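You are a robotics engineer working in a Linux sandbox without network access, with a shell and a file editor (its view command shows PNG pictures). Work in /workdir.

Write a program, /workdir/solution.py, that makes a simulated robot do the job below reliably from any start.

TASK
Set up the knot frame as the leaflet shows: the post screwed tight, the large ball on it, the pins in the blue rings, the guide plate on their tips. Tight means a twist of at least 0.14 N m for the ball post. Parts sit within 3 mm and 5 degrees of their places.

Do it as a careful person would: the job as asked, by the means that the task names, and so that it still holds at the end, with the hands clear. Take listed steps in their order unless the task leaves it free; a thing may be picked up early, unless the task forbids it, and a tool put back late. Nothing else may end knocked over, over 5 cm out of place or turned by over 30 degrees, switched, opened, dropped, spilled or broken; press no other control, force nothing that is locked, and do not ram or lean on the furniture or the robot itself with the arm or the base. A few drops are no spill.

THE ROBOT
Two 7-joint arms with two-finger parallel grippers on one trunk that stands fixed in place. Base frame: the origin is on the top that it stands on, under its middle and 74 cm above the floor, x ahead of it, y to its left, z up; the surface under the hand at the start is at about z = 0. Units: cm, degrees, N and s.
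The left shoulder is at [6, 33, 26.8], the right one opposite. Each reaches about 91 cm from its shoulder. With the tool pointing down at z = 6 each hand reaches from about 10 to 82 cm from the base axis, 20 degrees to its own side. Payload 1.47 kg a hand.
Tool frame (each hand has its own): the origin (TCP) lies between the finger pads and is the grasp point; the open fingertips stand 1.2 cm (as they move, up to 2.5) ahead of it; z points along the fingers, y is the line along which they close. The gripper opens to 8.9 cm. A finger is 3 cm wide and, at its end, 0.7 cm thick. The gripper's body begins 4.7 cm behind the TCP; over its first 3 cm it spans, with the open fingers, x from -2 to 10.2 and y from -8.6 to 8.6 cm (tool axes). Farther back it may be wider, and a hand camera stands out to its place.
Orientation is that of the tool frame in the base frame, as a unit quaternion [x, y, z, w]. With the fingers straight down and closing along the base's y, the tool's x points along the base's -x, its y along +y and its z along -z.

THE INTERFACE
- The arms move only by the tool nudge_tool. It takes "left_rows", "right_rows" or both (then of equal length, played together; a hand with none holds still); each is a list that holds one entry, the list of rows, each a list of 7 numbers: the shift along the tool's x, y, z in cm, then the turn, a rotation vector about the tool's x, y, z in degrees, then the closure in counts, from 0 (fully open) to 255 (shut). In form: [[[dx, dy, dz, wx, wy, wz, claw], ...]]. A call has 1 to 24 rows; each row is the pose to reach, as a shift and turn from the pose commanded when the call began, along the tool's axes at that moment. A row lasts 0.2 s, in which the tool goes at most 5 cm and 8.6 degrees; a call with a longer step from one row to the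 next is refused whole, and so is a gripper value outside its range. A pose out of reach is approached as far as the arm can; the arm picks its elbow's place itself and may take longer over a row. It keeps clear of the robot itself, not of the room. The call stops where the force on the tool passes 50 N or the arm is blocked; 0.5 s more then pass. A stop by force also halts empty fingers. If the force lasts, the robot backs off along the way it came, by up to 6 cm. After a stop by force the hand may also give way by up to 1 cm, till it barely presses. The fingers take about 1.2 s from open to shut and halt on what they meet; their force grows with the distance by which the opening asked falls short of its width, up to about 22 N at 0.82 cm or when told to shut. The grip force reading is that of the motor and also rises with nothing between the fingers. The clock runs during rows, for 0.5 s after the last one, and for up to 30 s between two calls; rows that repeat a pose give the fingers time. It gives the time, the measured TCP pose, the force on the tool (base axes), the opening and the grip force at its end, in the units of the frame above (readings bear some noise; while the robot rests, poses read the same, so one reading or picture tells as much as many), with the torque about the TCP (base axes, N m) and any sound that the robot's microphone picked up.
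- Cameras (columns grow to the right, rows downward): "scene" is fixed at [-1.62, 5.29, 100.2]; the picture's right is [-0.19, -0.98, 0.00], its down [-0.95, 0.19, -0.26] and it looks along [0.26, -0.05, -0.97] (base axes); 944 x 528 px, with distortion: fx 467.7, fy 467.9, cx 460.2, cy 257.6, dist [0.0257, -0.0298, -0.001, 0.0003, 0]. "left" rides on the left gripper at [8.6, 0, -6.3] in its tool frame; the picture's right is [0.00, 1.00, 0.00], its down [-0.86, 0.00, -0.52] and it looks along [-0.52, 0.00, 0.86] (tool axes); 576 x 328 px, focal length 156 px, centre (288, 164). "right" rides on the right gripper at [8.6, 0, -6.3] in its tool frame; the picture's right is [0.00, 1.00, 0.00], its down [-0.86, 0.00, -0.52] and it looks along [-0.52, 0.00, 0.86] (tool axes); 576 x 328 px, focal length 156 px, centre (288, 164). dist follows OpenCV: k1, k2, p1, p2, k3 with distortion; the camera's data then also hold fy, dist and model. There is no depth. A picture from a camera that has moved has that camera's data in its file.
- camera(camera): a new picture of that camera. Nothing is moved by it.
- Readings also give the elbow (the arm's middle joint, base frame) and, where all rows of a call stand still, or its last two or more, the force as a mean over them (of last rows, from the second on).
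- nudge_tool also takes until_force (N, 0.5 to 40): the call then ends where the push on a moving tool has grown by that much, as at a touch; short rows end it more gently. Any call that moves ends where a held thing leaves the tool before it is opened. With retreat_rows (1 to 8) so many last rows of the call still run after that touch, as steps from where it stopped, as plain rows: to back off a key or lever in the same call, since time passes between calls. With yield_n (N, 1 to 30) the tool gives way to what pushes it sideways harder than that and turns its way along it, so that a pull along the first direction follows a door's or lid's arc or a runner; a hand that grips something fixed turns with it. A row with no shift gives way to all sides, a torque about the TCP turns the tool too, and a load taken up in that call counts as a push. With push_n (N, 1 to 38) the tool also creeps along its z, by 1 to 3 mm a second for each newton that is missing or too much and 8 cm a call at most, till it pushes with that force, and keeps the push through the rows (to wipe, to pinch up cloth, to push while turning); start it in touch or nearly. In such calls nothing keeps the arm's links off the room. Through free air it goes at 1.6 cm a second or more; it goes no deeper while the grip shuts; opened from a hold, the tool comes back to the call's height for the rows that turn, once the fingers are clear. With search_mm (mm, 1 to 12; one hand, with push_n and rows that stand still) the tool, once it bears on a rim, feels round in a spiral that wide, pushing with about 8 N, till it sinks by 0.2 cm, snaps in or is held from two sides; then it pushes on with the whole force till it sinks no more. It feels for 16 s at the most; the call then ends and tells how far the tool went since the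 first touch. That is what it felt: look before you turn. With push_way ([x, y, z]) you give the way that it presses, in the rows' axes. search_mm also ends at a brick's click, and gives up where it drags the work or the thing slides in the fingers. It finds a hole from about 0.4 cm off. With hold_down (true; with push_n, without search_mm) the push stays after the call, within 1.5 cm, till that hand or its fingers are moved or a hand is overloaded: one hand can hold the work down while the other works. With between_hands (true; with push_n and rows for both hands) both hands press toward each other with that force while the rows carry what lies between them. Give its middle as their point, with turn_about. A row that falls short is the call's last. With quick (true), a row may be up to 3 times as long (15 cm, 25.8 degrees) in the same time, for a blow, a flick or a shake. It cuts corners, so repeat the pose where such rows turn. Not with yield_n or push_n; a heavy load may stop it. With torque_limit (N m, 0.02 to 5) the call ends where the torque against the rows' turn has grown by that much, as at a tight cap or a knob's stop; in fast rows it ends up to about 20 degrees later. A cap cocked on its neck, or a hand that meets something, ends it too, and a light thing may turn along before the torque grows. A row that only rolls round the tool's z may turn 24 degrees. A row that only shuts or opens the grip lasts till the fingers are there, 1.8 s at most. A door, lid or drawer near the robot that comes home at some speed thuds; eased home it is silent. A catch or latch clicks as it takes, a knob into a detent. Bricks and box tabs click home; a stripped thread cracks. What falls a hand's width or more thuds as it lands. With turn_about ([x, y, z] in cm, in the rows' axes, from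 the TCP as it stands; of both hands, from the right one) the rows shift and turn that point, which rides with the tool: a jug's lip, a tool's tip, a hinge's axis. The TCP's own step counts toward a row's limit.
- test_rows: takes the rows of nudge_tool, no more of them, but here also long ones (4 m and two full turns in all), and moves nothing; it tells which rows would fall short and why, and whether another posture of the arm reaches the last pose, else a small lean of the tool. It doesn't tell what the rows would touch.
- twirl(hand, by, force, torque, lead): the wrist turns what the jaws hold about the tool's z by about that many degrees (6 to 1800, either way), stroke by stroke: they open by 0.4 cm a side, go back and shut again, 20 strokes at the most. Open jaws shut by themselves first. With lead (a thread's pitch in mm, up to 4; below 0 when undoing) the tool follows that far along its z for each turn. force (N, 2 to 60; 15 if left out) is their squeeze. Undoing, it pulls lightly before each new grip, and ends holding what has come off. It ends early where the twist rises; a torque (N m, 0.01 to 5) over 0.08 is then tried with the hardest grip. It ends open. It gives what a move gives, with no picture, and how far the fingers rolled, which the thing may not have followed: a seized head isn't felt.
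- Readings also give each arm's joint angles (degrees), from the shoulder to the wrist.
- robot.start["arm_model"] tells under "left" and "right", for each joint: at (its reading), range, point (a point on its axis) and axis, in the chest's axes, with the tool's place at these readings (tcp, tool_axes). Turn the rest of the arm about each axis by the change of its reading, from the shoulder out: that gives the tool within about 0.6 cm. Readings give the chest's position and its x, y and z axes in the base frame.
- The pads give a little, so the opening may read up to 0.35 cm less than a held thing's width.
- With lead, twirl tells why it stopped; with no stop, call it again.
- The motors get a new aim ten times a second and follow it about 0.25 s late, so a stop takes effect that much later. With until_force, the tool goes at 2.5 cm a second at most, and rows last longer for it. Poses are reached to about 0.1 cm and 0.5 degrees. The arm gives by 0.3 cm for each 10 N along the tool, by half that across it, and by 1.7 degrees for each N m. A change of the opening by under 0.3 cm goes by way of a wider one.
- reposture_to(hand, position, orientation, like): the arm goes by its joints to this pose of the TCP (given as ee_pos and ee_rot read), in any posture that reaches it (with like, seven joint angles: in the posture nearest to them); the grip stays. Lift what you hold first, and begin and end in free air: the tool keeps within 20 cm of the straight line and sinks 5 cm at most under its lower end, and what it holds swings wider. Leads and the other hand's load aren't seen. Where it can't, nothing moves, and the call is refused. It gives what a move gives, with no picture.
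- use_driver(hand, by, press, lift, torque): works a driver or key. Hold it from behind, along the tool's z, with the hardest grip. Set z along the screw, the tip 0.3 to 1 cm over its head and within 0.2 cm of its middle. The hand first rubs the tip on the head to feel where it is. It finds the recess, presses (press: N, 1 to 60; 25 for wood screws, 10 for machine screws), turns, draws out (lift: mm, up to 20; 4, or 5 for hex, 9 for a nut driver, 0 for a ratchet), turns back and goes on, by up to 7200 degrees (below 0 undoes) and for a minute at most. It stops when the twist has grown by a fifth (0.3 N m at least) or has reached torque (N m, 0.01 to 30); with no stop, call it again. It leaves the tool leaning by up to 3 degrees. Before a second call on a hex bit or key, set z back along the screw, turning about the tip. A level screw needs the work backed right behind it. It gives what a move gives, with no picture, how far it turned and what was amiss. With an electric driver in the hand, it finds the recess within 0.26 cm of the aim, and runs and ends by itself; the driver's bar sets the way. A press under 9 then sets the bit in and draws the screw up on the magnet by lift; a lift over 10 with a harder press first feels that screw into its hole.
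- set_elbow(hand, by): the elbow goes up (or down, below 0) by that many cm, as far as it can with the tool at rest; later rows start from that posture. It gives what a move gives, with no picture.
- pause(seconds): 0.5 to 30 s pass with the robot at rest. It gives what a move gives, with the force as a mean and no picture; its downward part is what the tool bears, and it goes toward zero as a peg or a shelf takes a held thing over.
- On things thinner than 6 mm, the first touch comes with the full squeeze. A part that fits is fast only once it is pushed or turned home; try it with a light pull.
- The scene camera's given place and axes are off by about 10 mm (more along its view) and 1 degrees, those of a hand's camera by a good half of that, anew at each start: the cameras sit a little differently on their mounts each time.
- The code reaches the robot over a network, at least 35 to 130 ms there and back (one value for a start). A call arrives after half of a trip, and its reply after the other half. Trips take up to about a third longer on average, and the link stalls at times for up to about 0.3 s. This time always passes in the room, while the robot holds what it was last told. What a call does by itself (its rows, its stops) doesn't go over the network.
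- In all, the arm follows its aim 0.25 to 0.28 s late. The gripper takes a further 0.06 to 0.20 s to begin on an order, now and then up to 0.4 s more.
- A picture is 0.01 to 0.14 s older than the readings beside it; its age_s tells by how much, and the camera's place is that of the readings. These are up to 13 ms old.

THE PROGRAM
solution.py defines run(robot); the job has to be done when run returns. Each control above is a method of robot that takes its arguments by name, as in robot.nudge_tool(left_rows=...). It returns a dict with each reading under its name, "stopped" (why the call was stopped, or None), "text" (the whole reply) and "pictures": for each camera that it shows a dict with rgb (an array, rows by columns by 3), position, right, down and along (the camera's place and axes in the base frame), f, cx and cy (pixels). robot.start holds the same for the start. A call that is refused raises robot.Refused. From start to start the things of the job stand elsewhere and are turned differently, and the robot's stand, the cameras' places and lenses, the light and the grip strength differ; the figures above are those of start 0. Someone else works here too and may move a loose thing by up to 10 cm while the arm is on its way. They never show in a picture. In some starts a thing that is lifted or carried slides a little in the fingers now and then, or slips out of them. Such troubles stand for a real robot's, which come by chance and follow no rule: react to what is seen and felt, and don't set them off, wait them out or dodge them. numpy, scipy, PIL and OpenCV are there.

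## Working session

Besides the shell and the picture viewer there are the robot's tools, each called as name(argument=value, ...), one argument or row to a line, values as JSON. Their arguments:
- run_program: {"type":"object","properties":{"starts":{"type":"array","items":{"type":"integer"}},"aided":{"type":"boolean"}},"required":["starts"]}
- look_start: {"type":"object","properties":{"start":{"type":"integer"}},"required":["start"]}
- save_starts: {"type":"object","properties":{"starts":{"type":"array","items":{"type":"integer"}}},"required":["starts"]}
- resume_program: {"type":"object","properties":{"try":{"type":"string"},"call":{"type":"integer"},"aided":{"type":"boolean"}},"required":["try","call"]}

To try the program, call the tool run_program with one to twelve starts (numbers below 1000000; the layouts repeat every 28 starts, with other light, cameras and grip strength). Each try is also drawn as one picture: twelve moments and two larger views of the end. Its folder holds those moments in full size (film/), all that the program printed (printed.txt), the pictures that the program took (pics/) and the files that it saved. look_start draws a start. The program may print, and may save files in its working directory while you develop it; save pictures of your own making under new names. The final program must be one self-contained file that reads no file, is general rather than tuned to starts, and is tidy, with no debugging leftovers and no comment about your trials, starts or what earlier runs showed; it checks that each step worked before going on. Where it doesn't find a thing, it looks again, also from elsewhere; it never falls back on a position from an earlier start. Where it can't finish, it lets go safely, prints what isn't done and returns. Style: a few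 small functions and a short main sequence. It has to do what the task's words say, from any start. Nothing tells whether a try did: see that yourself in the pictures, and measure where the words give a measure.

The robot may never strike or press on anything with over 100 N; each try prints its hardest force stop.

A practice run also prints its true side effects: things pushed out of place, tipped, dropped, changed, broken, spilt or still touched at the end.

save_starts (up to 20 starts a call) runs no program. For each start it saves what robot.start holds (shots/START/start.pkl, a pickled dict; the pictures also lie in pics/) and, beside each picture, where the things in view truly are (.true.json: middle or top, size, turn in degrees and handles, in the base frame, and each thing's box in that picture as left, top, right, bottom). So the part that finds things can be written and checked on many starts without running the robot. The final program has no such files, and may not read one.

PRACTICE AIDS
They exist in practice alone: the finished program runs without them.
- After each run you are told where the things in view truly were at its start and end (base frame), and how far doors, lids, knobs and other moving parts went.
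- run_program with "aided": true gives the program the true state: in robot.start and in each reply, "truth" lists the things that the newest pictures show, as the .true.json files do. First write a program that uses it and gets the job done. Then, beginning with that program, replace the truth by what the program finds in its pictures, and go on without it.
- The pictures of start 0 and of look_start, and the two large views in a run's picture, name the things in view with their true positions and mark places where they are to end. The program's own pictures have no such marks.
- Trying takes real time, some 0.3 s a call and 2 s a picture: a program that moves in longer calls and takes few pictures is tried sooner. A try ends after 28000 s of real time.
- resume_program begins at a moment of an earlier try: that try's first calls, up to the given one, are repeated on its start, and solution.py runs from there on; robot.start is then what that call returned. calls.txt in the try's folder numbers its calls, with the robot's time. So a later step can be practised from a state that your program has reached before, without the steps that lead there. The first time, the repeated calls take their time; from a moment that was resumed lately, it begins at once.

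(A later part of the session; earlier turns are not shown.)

```bash
cd /workdir && cat src/f_job.py
```

```text
# ---------------------------------------------------------------- handling

def approach(bench, hand, thing, grasp, gap):
    """Comes down in stages and looks at each, since the thing may have been moved meanwhile."""
    relative = inverse(thing.at) @ grasp
    travel(bench, hand, backed(grasp, 10))
    hand.open_to(gap)
    for distance in (10, 4.5, 0):
        goal = backed(thing.at @ relative, distance)
        hand.feel(goal)
        if apart(hand.tool, goal) > 0.4:
            thing.lost = True
            raise Trouble(f'something is in the way to the {thing.kind.name}')
        if not confirm(bench, thing, [hand.look()]):
            raise Trouble(f'the {thing.kind.name} does not lie as it did')
    if apart(hand.tool, thing.at @ relative) > 0.12:
        hand.feel(thing.at @ relative)


def pick(bench, thing, goals):
    """Takes the thing with a grip that suits one of the goals; gives the hand and that goal, if there is such a grip."""
    obstacles = bench.obstacles()
    ways, refused = transfers(bench.hands, thing, goals, bench.obstacles(thing), bench.tried), []
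    for hand, grasp, gap, goal in sorted(ways, key=lambda way: way[0] is not ways[0][0]):
        if any(hand is other and grasp is at for other, at in refused):
            continue
        take_turn(bench, hand)
        way, end = route(hand, backed(grasp, 10), obstacles), goal @ inverse(thing.at) @ grasp
        if not (way and hand.reaches([*way, grasp])):
            refused.append((hand, grasp))
        elif hand.reaches([*way, grasp, raised(grasp, 10), raised(end, 10), end]):
            bench.tried.append((hand, grasp))
            approach(bench, hand, thing, grasp, gap)
            hand.grasp(thing)
            if hand.feel(raised(hand.aim, 2), force=10):
                raise Trouble(f'the {thing.kind.name} is caught')
            return hand, goal


def look_at_grip(bench, hand):
    """Sees how far the held part has slid or swung in the fingers. A pin is left to the touch."""
    thing, views, others = hand.held, [hand.look()], bench.known(hand.held)
    at = slid(thing.kind, thing.at, np.outer(span(0, 2, 0.2), -Z), views, others)
    slack = np.diag([0.04, 0.04, 0.4, 0, 0, 0])
    slack[3:, 3] = 1.5 * hand.tool[:3, 1]
    score, at = fitted(thing.kind, at, slack, views, others)
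    if score > SEEN and thing.kind is not PIN:
        thing.at, hand.grip = at, inverse(hand.tool) @ at


def ease_in(hand, goal, depth):
    """Feels the held part down to the goal; tells whether it went in. Off a rim, it tries the likeliest other spot."""
    target, slender = goal @ inverse(hand.grip), hand.held.kind is PIN
    offsets = grid(span(-0.5, 0.5, 0.04), span(-0.5, 0.5, 0.04), [0])
    odds, held_in = 1 / (0.012 + length(offsets) ** 2) ** 2, False
    for _ in range(5 if slender else 25):
        down = raised(hand.aim, (target - hand.aim)[2, 3] - 0.15)
        touched, miss = hand.feel(down, force=4 if slender else 6, step=0.15), (hand.held.at - goal)[:3, 3]
        if not touched or held_in or depth <= 0 or miss[2] < max(depth - 0.8, 0.45):
            return True
        odds *= 1 - 0.85 * np.exp(-(length((offsets - miss)[:, :2]) / 0.1) ** 2)
        over = raised(hand.aim, 0.5)
        held_in = hand.feel(over, over @ pose(0.6 * Y), force=5, step=0.2)
        hand.feel(over if held_in else raised(pose(offsets[odds.argmax()]) @ target, miss[2] + 0.5))
    return False


def deliver(bench, hand, goal, depth):
    """Carries the held part to the goal and lets it go there, if it goes in."""
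    thing = hand.held
    for _ in range(2):
        look_at_grip(bench, hand)
        travel(bench, hand, raised(goal, depth + 2.5) @ inverse(hand.grip))
    if ease_in(hand, goal, depth):
        let_go(hand)
        thing.at = goal
    return not hand.held


def let_go(hand, distance=5):
    hand.open_to(min(OPEN, hand.gap + 1.1))
    hand.play(hand.path([backed(hand.aim, distance)]))


def put(bench, thing, places, rim=0.0, early=0.0):
    """Moves a part to one of these places, unless no grip allows it.

    The part can catch as high as rim over its place, and is let go as high as early over it.
    """
    way = places and pick(bench, thing, [goal for at in places for goal in spun(thing.kind, raised(at, early))])
    if way and not deliver(bench, *way, rim - early):
        raise Trouble(f'the {thing.kind.name} does not go in')
    return bool(way)


def clearings(bench, thing, lean):
    """Poses for a part, at this lean, where the table has the most room; turned another way each time."""
    kind, taken = thing.kind, cKDTree(bench.obstacles(thing)[:, :2])
    spots = grid(span(16, 36, 1), span(-22, 22, 1), [0])
    spots = spots[length(abs(spots) - (6, 33, 0)) > 25]
    spot = spots[np.argmax(taken.query(spots[:, :2])[0] - 0.15 * length(spots - bench.base.at[:3, 3]))]
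    yaws = 70 * len(bench.tried) + np.array([0, 20, 40, 180, 200, 220])
    poses = (on_table(kind, upright(spot, yaw) @ lean) for yaw in yaws)
    return [at for at in poses if taken.query(apply(at, kind.skin[::3])[:, :2])[0].min() > 1]


def shove(bench, thing):
    """Pushes a part out of a spot where the fingers cannot get round it, if there is a way to."""
    obstacles = bench.obstacles()
    for hand, start, end in shoves(bench.hands, thing, bench.obstacles(thing))[:12]:
        take_turn(bench, hand)
        hand.open_to(0)
        way = route(hand, backed(start, 4), obstacles)
        if way and hand.reaches([*way, start, end]):
            hand.move(*way)
            if not hand.feel(start):
                hand.feel(end, force=6)
            let_go(hand)
            thing.lost = True
            return True
    return False


def clear_away(bench, thing):
    """Moves a part to where it is easier to take: stood up if it can be, else laid down, else as it is."""
    for lean, early in product((pose(), pose(turn=(0, 90, 0)), pose(turn=turn_of(thing.at))), (0.3, 1.5)):
        if put(bench, thing, clearings(bench, thing, lean), early=early):
            thing.lost = True
            return True
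    return shove(bench, thing)


def bring(bench, thing, places, rim=0.0, early=0.0):
    return put(bench, thing, places, rim, early) or clear_away(bench, thing)


def set_down(bench):
    """Takes what a hand still holds to a clear place."""
    for hand in bench.hands:
        thing = hand.held
        if thing:
            take_turn(bench, hand)
            goals = clearings(bench, thing, pose(turn=turn_of(thing.at))) or [thing.at]
            deliver(bench, hand, min(goals, key=lambda at: awkwardness(hand, at @ inverse(hand.grip))), 0)
            thing.lost = True


def free_hands(bench):
    """Takes the fingers away; what they hold even now is first lowered till it rests."""
    for hand in bench.hands:
        if hand.held:
            hand.held.lost = True
            hand.feel(raised(hand.aim, -hand.held.skin[:, 2].min()))
        if not hand.parked:
            let_go(hand)


# ---------------------------------------------------------------- from hand to hand

MEETING = (34, 0, 21)
BY_THE_END = [frame(side * X, -Z, 4.95 * Z) for side in (1, -1)]            # a pin's poses in the frame of the hand
BY_THE_MIDDLE = [frame(a * Z, b * X, 1.3 * Z) for a, b in product((1, -1), repeat=2)]


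def hold_out(bench, giver, taker, grips):
    """Brings both hands to the meeting place; gives the pose at which the taker has the pin by one of these grips.

    The two pairs of pads close at right angles, so between them they leave no doubt about where the pin is.
    """
    giver.grip = frame(Y, giver.grip[:3, 2], giver.grip[:3, 3])
    places = spun(PIN, pose(MEETING, (-45 * (taker if grips is BY_THE_END else giver).side, 0, 0)))
    at, grip = min(product(places, grips), key=lambda way: sum(
        awkwardness(hand, way[0] @ inverse(grip)) for hand, grip in ((giver, giver.grip), (taker, way[1]))))
    travel(bench, giver, at @ inverse(giver.grip))
    goal = giver.held.at @ inverse(grip)
    taker.move(*[taker.mirrored(*DOORWAY)] * taker.parked, backed(goal, 10))
    taker.open_to(2.6)
    return goal


def take_over(giver, taker, goal):
    taker.feel(goal)
    taker.grasp(giver.held)
    let_go(giver, 10)


def take_by_the_end(bench, giver, taker):
    """Pinches ever nearer till the pin's end is felt, and takes it over; tells whether that end is the thin tip."""
    goal, widths = hold_out(bench, giver, taker, BY_THE_END), [0]
    for beyond in span(-1.4, 2.2, 0.4)[::-1]:
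        taker.feel(backed(goal, beyond + 2.3))
        taker.open_to(0)
        widths.append(taker.gap)
        taker.open_to(2.6)
        if min(widths[-2:]) > 0.15:
            giver.held.at = giver.held.at @ pose(beyond * Z)
            take_over(giver, taker, backed(goal, beyond))
            return widths[-1] < 0.7
    raise Trouble('the end of the pin is not to be felt')


def regrip(bench, hand):
    """Passes a pin between the hands till one has it straight by its tip; gives that hand."""
    by_middle, by_end = sorted(bench.hands, key=lambda h: (h is hand) == (abs(hand.grip[2, 2]) > 0.7))
    over = hand is by_middle and hand.grip[:3, 3] @ hand.grip[:3, 2] < 0
    for _ in range(2):
        if by_end.held:
            take_over(by_end, by_middle, hold_out(bench, by_end, by_middle, BY_THE_MIDDLE))
        by_middle.grip = by_middle.grip @ pose(turn=(0, 180 * over, 0))
        over = not take_by_the_end(bench, by_middle, by_end)
        if not over:
            take_turn(bench, by_end)
            return by_end
    raise Trouble('the tip of the pin is not to be felt')


# ---------------------------------------------------------------- the steps

def seat_block(bench):
    for part in bench.known(*bench.fixtures, bench.block):
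        if (abs(apply(inverse(bench.base.at), part.skin)[:, :2]) < 4.5).all(1).any():
            return clear_away(bench, part)
    return bring(bench, bench.block, bench.seats(BLOCK), STUD_TOP - BASE_TOP)


def screw_post(bench):
    seat = bench.seats(POST)[0]
    if apart(bench.post.at, seat) > 0.9 or tilt(bench.post.at[:3, 2]) > 20:
        return bring(bench, bench.post, [seat], STUD_TOP - BLOCK_TOP, 0.5)
    place = raised(seat, 2.4)[:3, 3]
    hand = hand_for(bench, place)
    approach(bench, hand, bench.post, tool_at(place, heading(hand.shoulder - place)), 3.6)
    bench.tight = any(hand.twirl() for _ in range(3))
    let_go(hand)
    return bench.tight


def seat_ball(bench):
    return bring(bench, bench.ball, bench.seats(BALL))


def insert(bench, pin, corner):
    """Takes a pin to a corner of the block, unless no grip allows it. A pin that sits askew in the fingers is gripped anew."""
    goals, depth = spun(PIN, raised(corner, 1.2)), BLOCK_TOP - BASE_TOP - 1.2
    way = stands(pin) and pick(bench, pin, goals)
    if not (way and deliver(bench, *way, depth)):
        way = way or pick(bench, pin, [raised(pin.at, 10)])
        if not way:
            return False
        hand = regrip(bench, way[0])
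        ends = endings(hand, PIN, hand.grip, goals, bench.obstacles(pin))
        if not (ends and deliver(bench, hand, ends[0][1], depth)):
            raise Trouble('the pin does not go in')
    pin.at = corner
    return True


def seat_pin(bench):
    pins = sorted((pin for pin in bench.pins if not bench.seated(pin)), key=lambda pin: (stands(pin), apart(pin.at, bench.base.at)))
    corner = min(bench.vacant(bench.seats(PIN)), key=lambda at: at[0, 3])
    return any(insert(bench, pin, corner) or shove(bench, pin) for pin in pins)


def seat_plate(bench):
    return bring(bench, bench.plate, bench.seats(PLATE), 1.5)


def open_steps(bench):
    """The leaflet's steps that are not done yet, in its order."""
    steps = [('the pin block in its nest', seat_block, bench.seated(bench.block)),
             ('the post screwed tight', screw_post, bench.seated(bench.post) and bench.tight),
             ('the large ball on the post', seat_ball, bench.seated(bench.ball)),
             ('the pins in the blue rings', seat_pin, all(map(bench.seated, bench.pins))),
             ('the guide plate on their tips', seat_plate, bench.seated(bench.plate))]
    return {name: step for name, step, done in steps if not done}


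def next_step(bench):
    """Looks at the work and does the first step that is open; tells whether there was one."""
    take_stock(bench)
    for name, step in open_steps(bench).items():
        if not step(bench):
            raise Trouble(f'there is no way to get {name}')
        return True
    return False


def run(robot):
    bench, troubles = Bench(robot), []

    def attempt(action, *args):
        try:
            return action(bench, *args)
        except (Trouble, robot.Refused) as trouble:
            print('Trouble:', trouble)
            troubles.append(str(trouble))

    for _ in range(50):
        more = attempt(next_step)
        if more is None:
            attempt(set_down)
            attempt(free_hands)
        if more is False or max(map(troubles.count, troubles), default=0) > 5:
            break
    for hand in bench.hands:
        attempt(park, hand)
    for name in open_steps(bench):
        print('Not done:', name)
```

```bash
cd /workdir && cat src/a_shapes.py src/c2_hand.py
```

```text
"""Sets up the monkey fist frame: block, ball post, large ball, four pins, guide plate.

Lengths are in cm, angles in degrees. A pose is a 4 x 4 matrix in the robot's base frame.
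A part's own frame has its origin in the part's middle, with z up as the part is built in.
"""
from dataclasses import dataclass
from itertools import pairwise, product

import cv2
import numpy as np
from scipy.ndimage import binary_erosion, binary_opening
from scipy.spatial import cKDTree
from scipy.spatial.transform import Rotation


class Trouble(Exception):
    """A step did not go as it should."""


# ---------------------------------------------------------------- geometry

X, Y, Z = np.eye(3)


def pose(place=(0, 0, 0), turn=(0, 0, 0)):
    out = np.eye(4)
    out[:3, :3] = cv2.Rodrigues(np.radians(np.array(turn, float)))[0]
    out[:3, 3] = place
    return out


def upright(place, yaw=0.0):
    return pose(place, (0, 0, yaw))


def raised(at, height):
    return pose((0, 0, height)) @ at


def backed(tool, distance):
    return tool @ pose((0, 0, -distance))


def shifted(at, change):
    """The pose after a shift and a turn about its own origin, both along the base's axes."""
    out = pose(turn=change[3:]) @ at
    out[:3, 3] = at[:3, 3] + change[:3]
    return out


def tool_at(place, yaw, pitch=0.0):
    """Fingers down, the camera looking toward yaw; a positive pitch makes it look more steeply."""
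    return upright(place, yaw) @ pose(turn=(0, 180 + pitch, 0))


def frame(y, z, place):
    out = pose(place)
    out[:3, :3] = np.c_[np.cross(y, z), y, z]
    return out


def yaw_and_lean(tool):
    plumb = pose(turn=-unit(np.cross(-Z, tool[:3, 2])) * tilt(-tool[:3, 2])) @ tool
    return heading(-plumb[:3, 0]), turn_of(inverse(plumb) @ tool)[:2]


def inverse(at):
    return np.linalg.inv(at)


def apply(at, points):
    return points @ at[:3, :3].T + at[:3, 3]


def length(vectors):
    return np.linalg.norm(vectors, axis=-1)


def unit(vectors):
    return vectors / np.maximum(length(vectors), 1e-9)[..., None]


def turn_of(at):
    return Rotation.from_matrix(at[:3, :3]).as_rotvec(degrees=True)


def heading(vector):
    return np.degrees(np.arctan2(vector[1], vector[0]))


def tilt(axis):
    return np.degrees(np.arccos(np.clip(axis[2], -1, 1)))


def apart(a, b):
    return length(a[:3, 3] - b[:3, 3])


def span(low, high, step=0.6):
    return np.linspace(low, high, int(np.ceil((high - low) / step)) + 1)


def grid(*axes):
    return np.stack(np.meshgrid(*axes, indexing='ij'), -1).reshape(-1, len(axes))


# ---------------------------------------------------------------- shapes as points and as edges

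def circle(radius, z=0.0, count=24):
    a = np.linspace(0, 2 * np.pi, count, endpoint=False)
    return np.c_[radius * np.cos(a), radius * np.sin(a), np.full(count, z)]


def box(x, y, z):
    points = grid(span(-x, x), span(-y, y), span(-z, z))
    return points[np.isclose(abs(points), (x, y, z)).any(1)]


def tube(radius, low, high, count=24):
    return np.vstack([circle(radius, z, count) for z in span(low, high)])


def sphere(radius):
    return np.vstack([circle(radius * np.sin(a), radius * np.cos(a)) for a in span(0, np.pi, 0.2)])


def edges(points, along, first, second):
    """Samples of an edge: their place, its direction, and the normals of the two faces that meet there."""
    return np.stack(np.broadcast_arrays(points, along, first, second), 1)


def line(start, end, first, second, step=0.45):
    count = int(np.ceil(length(end - start) / step))
    return edges(start + np.outer((np.arange(count) + 0.5) / count, end - start), unit(end - start), first, second)


def box_edges(*half):
    out = []
    for axis, a, b in product(range(3), (1, -1), (1, -1)):
        along, first, second = np.roll(np.eye(3), -axis, 0) * [[1], [a], [b]]
        middle = (first + second) * half
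        out.append(line(middle - along * half, middle + along * half, first, second))
    return np.vstack(out)


def rim(radius, z, count=20):
    """Where the end face of a rod meets its side."""
    out = circle(1, count=count)
    return edges(circle(radius, z, count), np.cross(Z, out), np.sign(z) * Z, out)


def marks(radius, z, places=((0, 0),), count=12):
    """Circles on a flat face: holes, printed rings, screw heads."""
    along, normal = np.cross(Z, circle(1, count=count)), np.sign(z) * Z
    return np.vstack([edges(circle(radius, z, count) + (x, y, 0), along, normal, normal) for x, y in places])


def flanks(*profile):
    """Both sides of a rod, as seen from its x axis; the profile lists radius and z."""
    return np.vstack([line(r * side + z * Z, r2 * side + z2 * Z, X + side / 99, side / 99 - X, 0.35)
                      for (r, z), (r2, z2) in pairwise(profile) for side in (Y, -Y)])


def horizon(radius):
    """The outline of a ball, as seen from its x axis."""
    out = np.roll(circle(1, count=36), 1, 1)
    return edges(radius * out, np.cross(X, out), X + out / 99, out / 99 - X)


# ---------------------------------------------------------------- the kit

@dataclass(eq=False)
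class Kind:
    name: str
    form: str                       # box, rod or ball
    half: tuple                     # half its size along x, y and z
    tone: str
    skin: np.ndarray                # points on its surface
    edges: np.ndarray

    @property
    def width(self):
        return 2 * self.half[0]


@dataclass(eq=False)
class Thing:
    kind: Kind
    at: np.ndarray = None           # where it was seen last
    lost: bool = True

    @property
    def skin(self):
        return apply(self.at, self.kind.skin)


def boxlike(name, half, tone, *circles):
    return Kind(name, 'box', half, tone, box(*half), np.vstack([box_edges(*half), *circles]))


def both_faces(radius, z, places=((0, 0),), count=12):
    return np.vstack([marks(radius, z, places, count), marks(radius, -z, places, count)])


CORNERS = [(2, 2), (-2, 2), (-2, -2), (2, -2)]
RINGS = [*CORNERS, (2, 0), (0, 2), (-2, 0), (0, -2)]
SLOTS = (-6, -2, 2, 6)
BASE_TOP, BLOCK_TOP, STUD_TOP, PIN_FLOOR = 1.2, 3.7, 5.0, 0.4

NEST = (3.3, 3.3, 1.0)              # half the size of the ridges round the block, from the base's middle
BASE = boxlike('base', (5.5, 6.5, 0.6), 'slate', marks(0.45, 0.6, grid((4.5, -4.5), (5.5, -5.5))))
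BASE.skin = np.vstack([BASE.skin, tube(0.3, 0.6, 4.4, 6), box_edges(3.1, 3.1, 1.0)[:, 0].clip((-4, -4, 1.0))])
RACK = boxlike('pin rack', (9.0, 1.8, 1.1), 'wood')
BLOCK = boxlike('pin block', (2.8, 2.8, 1.25), 'painted wood', both_faces(0.42, 1.25, RINGS), marks(0.75, 1.25, RINGS))
PLATE = boxlike('guide plate', (2.7, 2.7, 0.5), 'green', both_faces(0.34, 0.5, CORNERS), both_faces(1.2, 0.5, count=24))
POST = Kind('ball post', 'rod', (1.1, 1.1, 1.6), 'brass', tube(1.1, -1.6, 1.6),
            np.vstack([flanks((1.1, -1.6), (1.1, 1.6)), rim(1.1, 1.6), rim(1.1, -1.6), marks(0.4, -1.6)]))
PIN = Kind('pin', 'rod', (0.4, 0.4, 5.75), 'change', tube(0.4, -5.75, 5.75, 8),
           np.vstack([flanks((0.4, -5.75), (0.4, 4.25)), flanks((0.3, 4.25), (0.3, 5.35), (0.1, 5.75)),
                      rim(0.4, -5.75), rim(0.1, 5.75, 6)]))
BALL = Kind('large ball', 'ball', (1.9, 1.9, 1.9), 'brown', sphere(1.9), horizon(1.92))
LEAFLET = Kind('leaflet', 'box', (14.85, 21, 0.05), 'paper', grid(span(-14.85, 14.85, 1), span(-21, 21, 1), [0]),
               box_edges(14.85, 21, 0.05)[::3])


def standing(kind, on, x=0.0, y=0.0, z=0.0):
    """The pose of a part whose foot is at x and y of another part, at the height z over the table."""
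    return upright(on[:3, 3] * (1, 1, 0), heading(on[:3, 0])) @ pose((x, y, z + kind.half[2]))


def on_table(kind, at):
    return raised(at, -apply(at, kind.skin)[:, 2].min())


# ---------------------------------------------------------------- the robot's own shape

def robot_body():
    """Points on the mast and on the feet of both arms."""
    pole = tube(2.0, 11.8, 45, 12)
    pole[:, 0] -= 1 + 0.1 * (pole[:, 2] - 11.8)
    foot = np.vstack([tube(6.4, 0, 1, 48), tube(4.8, 1, 16, 36)])
    return np.vstack([tube(5.1, 0, 9, 48), box(9.9, 2.9, 1.45) + (-3.2, 0, 10.45), pole, foot + (6, 33, 0), foot + (6, -33, 0)])


def fingertips(gap):
    """How far the fingertips stand ahead of the tool's origin at this opening."""
    return np.sqrt(5.5 ** 2 - (gap / 2 - 0.95) ** 2) - 3.03


def hand_boxes(gap):
    """The hand as boxes (x from, x to, |y| from, |y| to, front z), each reaching back along the tool."""
    tip, pad = fingertips(gap), gap / 2
    return np.array([(-1.55, 1.55, pad, pad + 0.8, tip), (-1.55, 1.55, pad, pad + 1.6, tip - 1.1),
                     (-1.5, 1.5, pad + 0.5, pad + 3.0, tip - 3.7), (-1.0, 1.0, pad + 0.5, min(pad + 5.3, 9.1), tip - 5.2),
                     (-3.1, 3.1, -9, 5.7, -4.4), (-4.3, 4.3, -9, 5.9, -9.5), (-6.1, 0, -9, 3.0, -7.5),
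                     (0, 11.6, -9, 1.8, -5.8), (-6.2, 6.2, -9, 6.2, -15.5)])


def lowest(tool, boxes):
    """The height of the lowest corner of some of the hand's boxes."""
    x, x2, _, y, z = boxes.T
    return tool[2, 3] + (np.minimum(x * tool[2, 0], x2 * tool[2, 0]) - y * abs(tool[2, 1]) + z * tool[2, 2]).min()


def clearance(tool, gap, obstacles, far=3.0):
    """The least distance from the hand to the obstacles, up to far."""
    local = apply(inverse(tool), obstacles)
    local = local[(local[:, 2] < 2.5 + far) & (abs(local[:, 0] - 2.7) < 9 + far) & (abs(local[:, 1]) < 9.1 + far)]
    x, y, z = local[:, :1], abs(local[:, 1:2]), local[:, 2:]
    b = hand_boxes(gap).T
    outside = np.stack([np.maximum(b[0] - x, x - b[1]), np.maximum(b[2] - y, y - b[3]), z - b[4]])
    distance = np.sqrt((np.maximum(outside, 0) ** 2).sum(0)) + np.minimum(outside.max(0), 0)
    return distance.min(initial=far)


# ---------------------------------------------------------------- the hands

OPEN = 8.87


class Hand:
    def __init__(self, robot, name):
        self.robot, self.name, self.side = robot, name, 1 if name == 'left' else -1
        self.shoulder = np.array([6.0, 33.0 * self.side, 26.8])
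        self.reply, self.claw, self.parked = robot.start, 0, False
        self.aim = self.tool            # the pose last commanded
        self.held = self.grip = None    # the thing in the fingers, and its pose in the tool's frame
        picture = robot.start['pictures'][name]
        self.holder = inverse(self.tool) @ frame(picture['down'], picture['along'], picture['position'])
        self.mount = np.zeros(6)        # how the camera sits off its given place: shift and turn

    @property
    def tool(self):
        out = pose(self.reply[self.name + '_ee_pos'])
        out[:3, :3] = Rotation.from_quat(self.reply[self.name + '_ee_rot']).as_matrix()
        return out

    @property
    def gap(self):
        return self.reply[self.name + '_finger_gap']

    def look(self):
        return View(self, self.robot.camera(camera=self.name)['pictures'][self.name])

    def mirrored(self, x, y, z, yaw):
        return tool_at((x, y * self.side, z), yaw * self.side)

    def roll(self, tool):
        """The wrist's roll from the direction of the shoulder; its joint ends near 0 and 360."""
        return (yaw_and_lean(tool)[0] - heading(tool[:3, 3] - self.shoulder)) % 360

    def path(self, stops, start=None, step=4.0):
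        """Poses along straight lines through the stops; the wrist turns the way its joint allows."""
        def coordinates(tool, near):
            roll = self.roll(tool)
            if near is not None and not 25 < roll < 335 and not 60 < near < 300:
                roll += 360 * round((near - roll) / 360)
            return np.r_[tool[:3, 3], roll + heading(tool[:3, 3] - self.shoulder), yaw_and_lean(tool)[1]], roll

        by_joint = 180 + self.side * self.reply[self.name + '_joint angles'][6]
        here, roll = coordinates(self.aim, by_joint) if start is None else coordinates(start, None)
        poses = []
        for stop in stops:
            there, roll = coordinates(stop, roll)
            change = there - here
            count = int(np.ceil(max(length(change[:3]) / step, abs(change[3:]).sum() / 7.5, 1)))
            for c in here + np.outer(np.minimum(np.arange(1, count + 2) / count, 1), change):
                poses.append(tool_at(c[:3], c[3]) @ pose(turn=(c[4], c[5], 0)))
            here = there
        return poses

    def rows(self, poses):
        """The poses as steps from the commanded pose, with turns that grow without a jump."""
        rows, turn = [], np.zeros(3)
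        for relative in inverse(self.aim) @ np.array(poses):
            new = turn_of(relative)
            turn = min(new, new - 360 * unit(new), key=lambda t: length(t - turn)) if length(new) > 1 else new
            rows.append([*map(float, relative[:3, 3]), *map(float, turn), self.claw])
        return {self.name + '_rows': [rows]}

    def reaches(self, stops):
        if not stops:
            return False
        poses = self.path(stops)
        some = [poses[i] for i in np.unique(np.linspace(0, len(poses) - 1, 24).round().astype(int))]
        try:
            return 'every row is in reach' in self.robot.test_rows(**self.rows(some))['text']
        except self.robot.Refused:
            return False

    def play(self, poses, **options):
        """Runs the poses and keeps track of what is held; tells whether something stopped the hand."""
        self.parked = False
        for first in range(0, len(poses), 22):
            some = poses[first:first + 22]
            self.reply = self.robot.nudge_tool(**self.rows(some + some[-1:] * 2), **options)
            self.follow(some[-1])
            self.check_hold()
            if 'blocked' in str(self.reply['stopped']) or (not self.reply['stopped'] and apart(self.tool, some[-1]) > 1.5):
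                raise Trouble(f'the {self.name} hand does not get where it should')
            if self.reply['stopped']:
                return True
        return False

    def follow(self, goal):
        """Keeps track of the commanded pose, which the arm misses by a little each time."""
        error = inverse(goal) @ self.tool
        arrived = not self.reply['stopped'] and length(error[:3, 3]) < 0.4 and length(turn_of(error)) < 2
        self.aim = goal @ pose(0.3 * error[:3, 3], 0.3 * turn_of(error)) if arrived else self.tool

    def check_hold(self):
        thing = self.held
        if thing:
            thing.at = self.tool @ self.grip
            if abs(self.gap - thing.kind.width + 0.1) > 0.35 or 'left the tool' in str(self.reply['stopped']):
                self.held, thing.lost = None, True
                raise Trouble(f'the {thing.kind.name} is not in the fingers')

    def move(self, *stops):
        if self.play(self.path(stops, step=2.5 if self.held else 4)):
            raise Trouble(f'the {self.name} hand has met something')

    def feel(self, *stops, force=4.0, step=1.0):
        """Goes slowly through the stops; tells whether it touched something on the way."""
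        return self.play(self.path(stops, step=step), until_force=force)

    def open_to(self, gap):
        claw = int(np.clip(round((OPEN - gap) / 0.0351), 0, 255)) if gap else 255
        if claw != self.claw:
            self.claw, self.held = claw, None
            self.play([self.aim])

    def twirl(self):
        """Screws in what is between the fingers; tells whether it has come tight."""
        self.reply, self.claw = self.robot.twirl(hand=self.name, by=1800, force=15, torque=0.2, lead=1.25), None
        self.aim = self.tool
        return 'torque' in str(self.reply['stopped'])

    def grasp(self, thing):
        self.open_to(0)
        self.held, self.grip = thing, inverse(self.tool) @ thing.at
        self.grip[:3, 3] -= self.grip[1, 3] * Y
        self.grip[:3, :3] = squared(self.grip, thing.kind)[:3, :3]
        self.check_hold()
```

```bash
cd /workdir && cat src/c1_see.py
```

```text
# ---------------------------------------------------------------- pictures

# Colours as (warmth, greenness), measured against the grey of the table.
HUES = {'grey': [(0, 0)], 'slate': [(-0.27, -0.02)], 'green': [(-0.31, 0.4), (-0.2, 0.2)],
        'wood': [(0.27, 0.02), (0.43, 0.05)], 'brown': [(0.63, -0.02), (0.48, -0.05)],
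        'brass': [(1.15, 0.33), (0.75, 0.22), (0.4, 0.18)], 'paint': [(0.5, -0.2), (0.1, -0.14), (-0.3, -0.2)],
        'other': [(0.03, 0.38), (-0.9, -0.05), (1.5, -0.15), (0.9, -0.45)]}
CELL = 0.35
XS, YS = np.arange(-2, 60, CELL), np.arange(-45, 45, CELL)


def colours(rgb, table):
    """Warmth, greenness and lightness of each pixel, against those of the pixels marked as table."""
    red, green, blue = np.moveaxis(np.log(cv2.GaussianBlur(rgb, (0, 0), 0.6) + 8), 2, 0)
    colour = np.dstack([red - blue, green - (red + blue) / 2, (red + green + blue) / 3])
    return colour - np.median(colour[table], 0)


def tone_maps(colour):
    """For each tone, how much every pixel has of it."""
    warm, greenish, light = np.moveaxis(colour, 2, 0).copy()
    off = np.array([np.min([(warm - a) ** 2 + 4 * (greenish - b) ** 2 for a, b in hues], 0) for hues in HUES.values()])
    share = np.exp((off.min(0) - off) / 0.015)
    tones = dict(zip(HUES, share / share.sum(0)))
    tones['painted wood'] = tones['wood'] + tones['brown'] + tones['paint']
    tones['paper'] = np.clip(-warm / 0.06, -2, 2.5)
    tones['anything'] = np.maximum(1 - tones['grey'], np.clip((-0.6 - light) / 0.3, 0, 1))
    return tones


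def blocked(eye, points, boxes):
    """Which points are hidden from the eye by boxes, each given as a pose and half its size."""
    frames, halves = inverse(np.array([b[0] for b in boxes])), np.array([b[1] for b in boxes])[:, None]
    start = (frames[:, :3, :3] @ eye + frames[:, :3, 3])[:, None]
    way = (points - eye - 0.25 * unit(points - eye)) @ frames[:, :3, :3].transpose(0, 2, 1) + 1e-9
    a, b = (-halves - start) / way, (halves - start) / way
    return (np.maximum(np.minimum(a, b).max(2), 0) < np.minimum(np.maximum(a, b).min(2), 1)).any(0)


def facing(kind, at, eye):
    """The pose of a round part, spun so that its x axis points to the eye."""
    if kind.form == 'box':
        return at
    local = apply(inverse(at), eye)
    return at @ upright((0, 0, 0), heading(local)) @ pose(turn=(0, tilt(unit(local)) - 90 if kind.form == 'ball' else 0, 0))


class View:
    """One picture from a hand's camera."""

    def __init__(self, hand, picture):
        self.hand, self.rgb = hand, picture['rgb'].astype(np.float32)
        self.lens = np.array([[picture['f'], 0, picture['cx']], [0, picture['f'], picture['cy']], [0, 0, 1]])
        self.tool, self.given = hand.tool, hand.tool @ hand.holder
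        self.fingers = [(self.tool @ pose(((x + x2) / 2, side * (max(y, 0) + y2) / 2, z - 5)), ((x2 - x) / 2, (y2 - max(y, 0)) / 2, 5))
                        for x, x2, y, y2, z in hand_boxes(hand.gap)[:5] for side in (1, -1)]
        height, width = self.rgb.shape[:2]
        rays = self.rays(grid(np.arange(2, height, 4), np.arange(2, width, 4))[:, ::-1])
        ground = self.eye + rays * self.eye[2] / np.maximum(-rays[:, 2:], 0.01)
        clear = ~blocked(self.eye, ground, self.fingers)
        table = clear & (abs(ground - (25, 0, 0)) < (20, 45, 1)).all(1)
        self.clear, table = (cv2.resize(mask.reshape(-1, width // 4).astype(np.float32), (width, height))
                             for mask in (clear, table if table.sum() > 200 else clear))
        self.colour = colours(self.rgb, table > 0.5)
        self.tones = tone_maps(self.colour)

    def compare(self, old, doubtful):
        """Adds the tone of what may have changed since an old view from the same place. Steel has no other."""
        warp = self.onto(0.8) @ inverse(old.onto(0.8))
        before = cv2.warpPerspective(old.colour, warp, self.rgb.shape[1::-1], borderMode=cv2.BORDER_REPLICATE)
        before += cv2.medianBlur(np.clip((self.colour - before) * 100 + 128, 0, 255).astype(np.uint8), 31) / np.float32(100) - 1.28
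        beyond = np.maximum(self.colour - cv2.dilate(before, None), cv2.erode(before, None) - self.colour)
        self.tones['change'] = np.clip(length(beyond.clip(0)) / 0.06 - 0.2, 1 - self.beside(doubtful), 1)

    @property
    def camera(self):
        return self.given @ pose(self.hand.mount[:3], self.hand.mount[3:])

    @property
    def eye(self):
        return self.camera[:3, 3]

    def rays(self, pixels):
        return np.insert(pixels, 2, 1, -1) @ inverse(self.lens).T @ self.camera[:3, :3].T

    def pixels(self, points):
        seen = apply(inverse(self.camera), points) @ self.lens.T
        return seen[..., :2] / np.maximum(seen[..., 2:], 1e-3)

    def beside(self, things):
        """The part of the picture that shows neither the fingers nor these things."""
        mask = np.ones_like(self.clear)
        for thing in things:
            cv2.fillConvexPoly(mask, cv2.convexHull(self.pixels(thing.skin).clip(-9999, 9999).round().astype(np.int32)), 0)
        return self.clear * cv2.erode(mask, np.ones((3, 3)))

    def onto(self, z):
        """The map from the level grid of cells at this height into the picture."""
        return self.lens @ inverse(self.camera)[:3] @ [[0, CELL, XS[0]], [CELL, 0, YS[0]], [0, 0, z], [0, 0, 1]]

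    def layer(self, image, z):
        """The image laid onto that grid."""
        warp = self.onto(z)
        ahead = np.add.outer(warp[2, 1] * np.arange(len(XS)), warp[2, 0] * np.arange(len(YS))) + warp[2, 2] > 2
        return ahead * cv2.warpPerspective(image, warp, ahead.shape[::-1], flags=cv2.WARP_INVERSE_MAP | cv2.INTER_LINEAR)

    def sees(self, points, things):
        pixels = self.pixels(points)
        seen = ((pixels > 4) & (pixels < np.array(self.rgb.shape[1::-1]) - 5)).all(1)
        boxes = [(thing.at, half) for thing in things for half in [thing.kind.half] + [NEST] * (thing.kind is BASE)]
        seen[seen] = ~blocked(self.eye, points[seen], self.fingers + boxes)
        return seen

    def values(self, image, points, things):
        """The image's values at these points; not a number where they are hidden."""
        values = cv2.remap(image, self.pixels(points)[None].astype(np.float32), None, cv2.INTER_LINEAR)[0]
        values[~self.sees(points, things)] = np.nan
        return values

    def outline(self, kind, at, others, inner=False):
        """The visible edge samples: points, pixels, the way outward in the picture, and pixels outward per cm."""
        eye, at = self.eye, facing(kind, at, self.eye)
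        points, along, first, second = np.moveaxis(kind.edges @ at[:3, :3].T, 1, 0)
        points = points + at[:3, 3]
        sight = unit(eye - points)
        a, b = (first * sight).sum(1), (second * sight).sum(1)
        keep = (a * b < 0) | (inner & (np.minimum(a, b) > 0.2))
        keep[keep] = self.sees(points[keep], others)
        points, pixels = points[keep], self.pixels(points[keep])
        across = unit(self.pixels(points + 0.01 * along[keep]) - pixels)[:, ::-1] * (1, -1)
        outward = ((self.pixels(points + 0.01 * (first + second)[keep]) - pixels) * across).sum(1, keepdims=True)
        across, local = np.where(outward < 0, -across, across), apply(inverse(self.camera), points)
        slopes = np.c_[across, -(across * local[:, :2]).sum(1) / local[:, 2]] * self.lens[0, 0] / local[:, 2:]
        return points, pixels, across, slopes @ self.camera[:3, :3].T


def profiles(image, pixels, across, steps):
    """The image's values at these steps (in pixels) across each edge sample."""
    places = (pixels[:, None] + across[:, None] * np.asarray(steps)[..., None]).astype(np.float32)
    return cv2.remap(image, places, None, cv2.INTER_LINEAR, borderMode=cv2.BORDER_REPLICATE)


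def ridges(view, pixels, across, widths):
    """Whether a grey bar of these widths stands out from what lies on both its sides."""
    steps = np.outer(widths, -np.linspace(0, 1, 7))
    steps[:, (0, -1)] += (1.5, -1.5)
    colour = profiles(view.colour, pixels, across, steps)
    inside, change = colour[:, 1:-1] - colour[:, :1], colour[:, -1:] - colour[:, :1]
    blend = np.clip((inside * change).sum(2) / (length(change) ** 2 + 1e-6), 0, 1)
    greyish = length(colour[:, 1:-1, :2]) < 0.22
    new = profiles(view.tones['change'], pixels, across, steps[:, 1:-1]).max(1) if 'change' in view.tones else 1
    return new * np.clip((greyish * length(inside - blend[..., None] * change)).max(1) / 0.07 - 0.4, 0, 1)


def evidence(kind, at, views, others):
    """For each visible sample of the outline: near 1 if the part's tone ends there, near 0 if not."""
    out = []
    for view in views:
        _, pixels, across, slopes = view.outline(kind, at, others)
        if len(pixels) and kind is PIN:
            out.extend(ridges(view, pixels, across, 0.8 * length(slopes)))
        elif len(pixels):
            steps = np.outer(np.maximum(1.6, 0.25 * length(slopes)), (-1, 1))
            out.extend(np.clip(profiles(view.tones[kind.tone], pixels, across, steps) @ (1, -1), -1, 1))
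    return out


def match(kind, at, views, others=()):
    samples = evidence(kind, at, views, others)
    return np.sum(samples) / (len(samples) + 3)


def stands(pin):
    return pin.at[2, 2] > 0.9999


def shows_pin(at, views, others):
    """Whether two of the views show a pin at this pose. A single one may show any grey bar there."""
    return sorted(match(PIN, at, [view], others) for view in views)[-2:][0] > 0.72


def edge_offsets(view, kind, at, others, window, fine):
    """How far outward the picture's edges lie from the model's: points, pixels per cm, offsets, weights."""
    points, pixels, across, slopes = view.outline(kind, at, others, inner=fine)
    if not len(points):
        return points, slopes, np.zeros(0), np.zeros(0)
    steps = np.arange(-2.5 * window - 0.5, 2.5 * window + 0.6, 0.5)
    values = profiles(view.rgb if fine else view.tones[kind.tone], pixels, across, steps)
    rise, steps = values[:, 2:] - values[:, :-2], steps[1:-1]
    strength = (length(rise) / 25) ** 3 if fine else (np.maximum(-rise, 0) / 0.2) ** 2
    strength = strength * np.exp(-0.5 * (steps / window) ** 2)
    total = strength.sum(1) + 1e-9
    return points, slopes, strength @ steps / total, total / (total + 2)


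def levers(points, slopes, origin):
    return np.c_[slopes, np.radians(np.cross(points - origin, slopes))]


COARSE = [(5, False), (4, False), (3, False), (2, False), (1.5, False)]
FINE = [(1.2, True), (1.0, True), (0.8, True), (0.8, True), (0.8, True)]
MOUNT_SLACK = np.array([0.7, 0.7, 1.0, 0.7, 0.7, 0.7])


def adjust(loose, views, others=(), passes=COARSE + FINE, hands=()):
    """Moves things, and the cameras on the given hands, till the models' edges lie on those in the pictures.

    loose maps each thing to its slack, a 6 x 6 matrix whose columns are likely shifts and turns.
    """
    unknowns = [*loose, *hands]
    starts = {thing: thing.at for thing in loose}
    values = np.array([np.zeros(6) for _ in loose] + [hand.mount / MOUNT_SLACK for hand in hands])
    for window, fine in passes:
        normal, right = np.eye(values.size), -values.ravel()
        for (thing, slack), view in product(loose.items(), views):
            points, slopes, offsets, weights = edge_offsets(view, thing.kind, thing.at, [t for t in others if t is not thing], window, fine)
            rows = np.zeros((len(points), *values.shape))
            rows[:, unknowns.index(thing)] = levers(points, slopes, thing.at[:3, 3]) @ slack
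            if view.hand in hands:
                rows[:, unknowns.index(view.hand)] = -levers(points, slopes, view.eye) @ np.kron(np.eye(2), view.camera[:3, :3]) * MOUNT_SLACK
            rows = rows.reshape(len(points), values.size)
            weights = weights / (1 + (offsets / (0.6 * window)) ** 2) / window ** 2
            normal += rows.T * weights @ rows
            right += rows.T * weights @ offsets
        values += np.linalg.solve(normal, right).reshape(values.shape)
        for (thing, slack), value in zip(loose.items(), values):
            thing.at = shifted(starts[thing], slack @ value)
        for hand, value in zip(hands, values[len(loose):]):
            hand.mount = value * MOUNT_SLACK


FLAT = np.diag([1, 1, 0, 0, 0, 10.0])
FREE = np.diag([1, 1, 1, 15, 15, 15.0])


def slid(kind, at, steps, views, others):
    """The pose that matches best after one of these steps."""
    return max((pose(step) @ at for step in steps), key=lambda to: match(kind, to, views, others) - 0.01 * apart(at, to))


def fitted(kind, at, slack, views, others=()):
    """The match and the pose of the best fit near the given pose."""
    trial = Thing(kind, at)
    adjust({trial: slack}, views, others, (COARSE if kind is not PIN else [(2, True), (1.5, True)]) + FINE)
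    if kind is PIN and len(views) > 1:
        trial.at = slid(kind, trial.at, np.outer(span(-3, 3, 0.25), trial.at[:3, 2]), views, others)
        adjust({trial: slack}, views, others, FINE)
    return match(kind, trial.at, views, others), trial.at


def resting(kind, at, views, others):
    """The best fit near a guess that does not lie inside other things; flat on the table wins if it is about as good."""
    at = fitted(kind, at, FREE / 2, views, others)[1]
    at = max(at, on_table(kind, at), key=lambda at: at[2, 3])
    at = at if kind is BALL else facing(kind, at, at[:3, 3] + Z)
    up = max(np.vstack([at[:3, :3].T, -at[:3, :3].T]), key=lambda axis: axis[2])
    level = on_table(kind, shifted(at, np.r_[0, 0, 0, unit(np.cross(up, Z)) * tilt(up)]))
    fits = (match(kind, at, views, others) - 0.06, at), fitted(kind, level, FLAT, views, others)
    return max(((score - 3 * sunk(kind, at, others), at) for score, at in fits), key=lambda fit: fit[0])


# ---------------------------------------------------------------- finding things

def volume(views, tone, zs, ignored=()):
    """For the cells over the table: the share of the views that see this tone there."""
    found = seen = 0
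    for view in views:
        mask = view.beside(ignored)
        found = found + np.dstack([view.layer(view.tones[tone] * mask, z) for z in zs])
        seen = seen + np.dstack([view.layer(mask, z) for z in zs])
    return found / np.maximum(seen, 2)


def turns(kind, leans):
    for lean in leans:
        whole = 180 if lean % 90 == 0 else 360
        step = whole if kind.form != 'box' and lean == 0 else min(15, 25 / max(kind.half))
        yield from (upright((0, 0, 0), yaw) @ pose(turn=(0, lean, 0)) for yaw in np.arange(0, whole, step))


def guesses(kind, leans, views, top, ignored=()):
    """Poses at which the kind fills cells of its tone and leaves those beside it empty, the best first."""
    zs = np.arange(0.3, top, CELL)
    cells, corner = volume(views, kind.tone, zs, ignored), np.array([XS[0], YS[0], zs[0]])
    random = np.random.default_rng(0)
    seeds = random.permutation(np.argwhere(cells > 0.55 * cells.max()))[:3000]
    cells = np.pad(cells, 64)
    inside = random.permutation(kind.skin)[:40] * np.maximum(1 - 0.4 / np.array(kind.half), 0)
    found = []
    for turn in turns(kind, leans):
        skin, body = apply(turn, kind.skin), apply(turn, inside)
        hull = cv2.convexHull(skin[:, :2].astype(np.float32))[:, 0]
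        edge = np.vstack([np.linspace(a, b, int(length(b - a) * 2) + 1, endpoint=False) + 0.6 * unit(b - a)[::-1] * (1, -1)
                          for a, b in zip(hull, np.roll(hull, -1, 0))])
        beside = np.c_[edge, skin[cKDTree(skin[:, :2]).query(edge, 4)[1], 2].mean(1)]
        anchor = body[length(body).argmin()]
        places = corner + seeds * CELL - anchor

        def filled(points):
            offsets = np.round((points - anchor) / CELL).astype(int) + 64
            return cells.ravel()[(seeds @ cells.strides)[:, None] // 4 + offsets @ cells.strides // 4].mean(1)

        scores = filled(body) - filled(random.permutation(beside)[:40]) - 0.04 * abs(places[:, 2] + skin[:, 2].min())
        found += [(scores[i], pose(places[i]) @ turn) for i in np.argsort(-scores)[:40]]
    return distinct(kind, found)


def distinct(kind, found):
    """The six best of these scored poses that are not alike."""
    best = []
    for _, at in sorted(found, key=lambda f: -f[0]):
        near = [other for other in best if apart(at, other) < 3]
        if len(best) < 6 and len(near) < 3 and all(differ(kind, at, other) > 1.0 for other in near):
            best.append(at)
    return best


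def strokes(view, others):
    """The longest straight pieces of new grey bars in a picture, each as the rays to both its ends."""
    ends = cv2.createLineSegmentDetector(scale=1.5).detect(view.rgb.mean(2).astype(np.uint8))[0].reshape(-1, 2, 2)
    ends, side = np.repeat(ends, 3, 0), np.tile((0, 0.5, 1), len(ends))[:, None]
    across = unit(ends[:, 1] - ends[:, 0])[:, ::-1] * (1, -1)
    widths = PIN.width * view.lens[0, 0] * np.maximum(-view.rays(ends.mean(1))[:, 2:], 0) / (view.eye[2] - 1.5)
    ends = ends + (across * widths * (side - 0.5))[:, None]
    free, samples = view.beside(others), np.linspace(ends[:, 0], ends[:, 1], 7)
    share = np.mean([ridges(view, pixels + across * widths / 2, across, widths[:, 0]) * profiles(free, pixels, across, [0])[:, 0]
                     for pixels in samples], 0)
    return view.rays(ends[np.argsort(-share ** 3 * length(ends[:, 1] - ends[:, 0]) * (widths[:, 0] > 1.5))[:30]])


def pin_guesses(views, others):
    """Poses of a pin along lines that two views agree on, or that one view sees on the table."""
    pieces, found = [(view.eye, rays) for view in views for rays in strokes(view, [t for t in others if t.kind is PIN])], []
    planes = [(0.4 * Z, Z)] + [(eye, np.cross(*rays)) for eye, rays in pieces]
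    for (eye, rays), (point, normal) in product(pieces, planes):
        a, b = eye + rays * ((point - eye) @ normal / (rays @ normal + 1e-9))[:, None]
        if 2.5 < length(b - a) < 12.5 and 0 < min(a[2], b[2]) < 6:
            at = upright((a + b) / 2, heading(b - a)) @ pose(turn=(0, tilt(unit(b - a)), 0))
            found.append((match(PIN, at, views, others), at))
    return distinct(PIN, found)


def topness(kind, at, view, others):
    """Above 0 if this end of the part looks like its top: painted rings on the block, no dark bore in the post."""
    def seen(image, points):
        return view.values(image, apply(at, points), others)

    square = max(unit(view.eye - apply(at, kind.half * Z)) @ at[:3, 2] - 0.2, 0)
    if kind is BLOCK:
        return square * np.nansum(seen(view.tones['paint'], marks(0.62, 1.25, RINGS)[:, 0]) - 0.08) / 50
    bore, face = (seen(view.colour, circle(radius, 1.6))[:, 2].mean() for radius in (0.25, 0.6))
    return square * (0.27 + bore - face)


def right_way_up(kind, at, views, others, doubt):
    """The pose, turned end for end if the pictures speak for that by more than doubt."""
    over = at @ pose(turn=(0, 180, 0))
    if kind not in (BLOCK, POST):
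        return at if at[2, 2] > 0 else over
    signs = [np.nansum([topness(kind, end, view, others) for view in views]) + 0.01 * end[2, 2] for end in (at, over)]
    return over if signs[1] > signs[0] + doubt else at


def sunk(kind, at, things):
    """How deep a part's surface would lie in the table or in other things, on average."""
    points = apply(at, kind.skin)
    depths = [(thing.kind.half - abs(apply(inverse(thing.at), points))).min(1) for thing in things if thing.kind.form == 'box']
    return np.max([-points[:, 2], *depths], 0).clip(0).mean()


def differ(kind, a, b):
    """How far a part's surface at one pose lies from that at another, at most."""
    return cKDTree(apply(a, kind.skin)).query(apply(b, kind.skin[::5]))[0].max()


def find_leaflet(views):
    """The leaflet's pose, from the line where its cool white meets the table."""
    paper = volume(views, 'paper', np.array([0.2]))[..., 0]
    feet, best = grid(span(31, 56, 0.4), span(-20, 20, 1.5), [0]), (-np.inf, None)
    for yaw in span(-20, 20, 2):
        across = apply(upright((0, 0, 0), yaw), grid((-1, 1), span(-21, 21, 1.5), [0]))
        cells = ((feet[:, None, :2] + across[:, :2] - (XS[0], YS[0])) / CELL).astype(np.float32)
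        before, beyond = np.split(cv2.remap(paper, cells[..., 1], cells[..., 0], cv2.INTER_LINEAR), 2, 1)
        scores = np.clip(beyond - before, -1, 1).mean(1)
        best = max(best, (scores.max(), upright(feet[scores.argmax()], yaw)), key=lambda b: b[0])
    return best[0], best[1] @ pose(turn=(0, -63.2, 0)) @ pose((14.85, 0, 0))


def find_clutter(views, things):
    """Points on whatever else lies on the table: the cells that hardly any view sees through."""
    zs = np.arange(0.3, 6, CELL)
    solid = np.minimum.accumulate(volume(views, 'anything', zs, things) > 0.8, 2)
    solid &= binary_opening(solid[..., 0], np.ones((2, 2)))[..., None]
    points = grid(XS, YS, zs)[(solid & ~binary_erosion(solid)).ravel()]
    known = np.vstack([robot_body(), *(thing.skin for thing in things)])
    return points[cKDTree(known[:, :2]).query(points[:, :2])[0] > 0.5]
```

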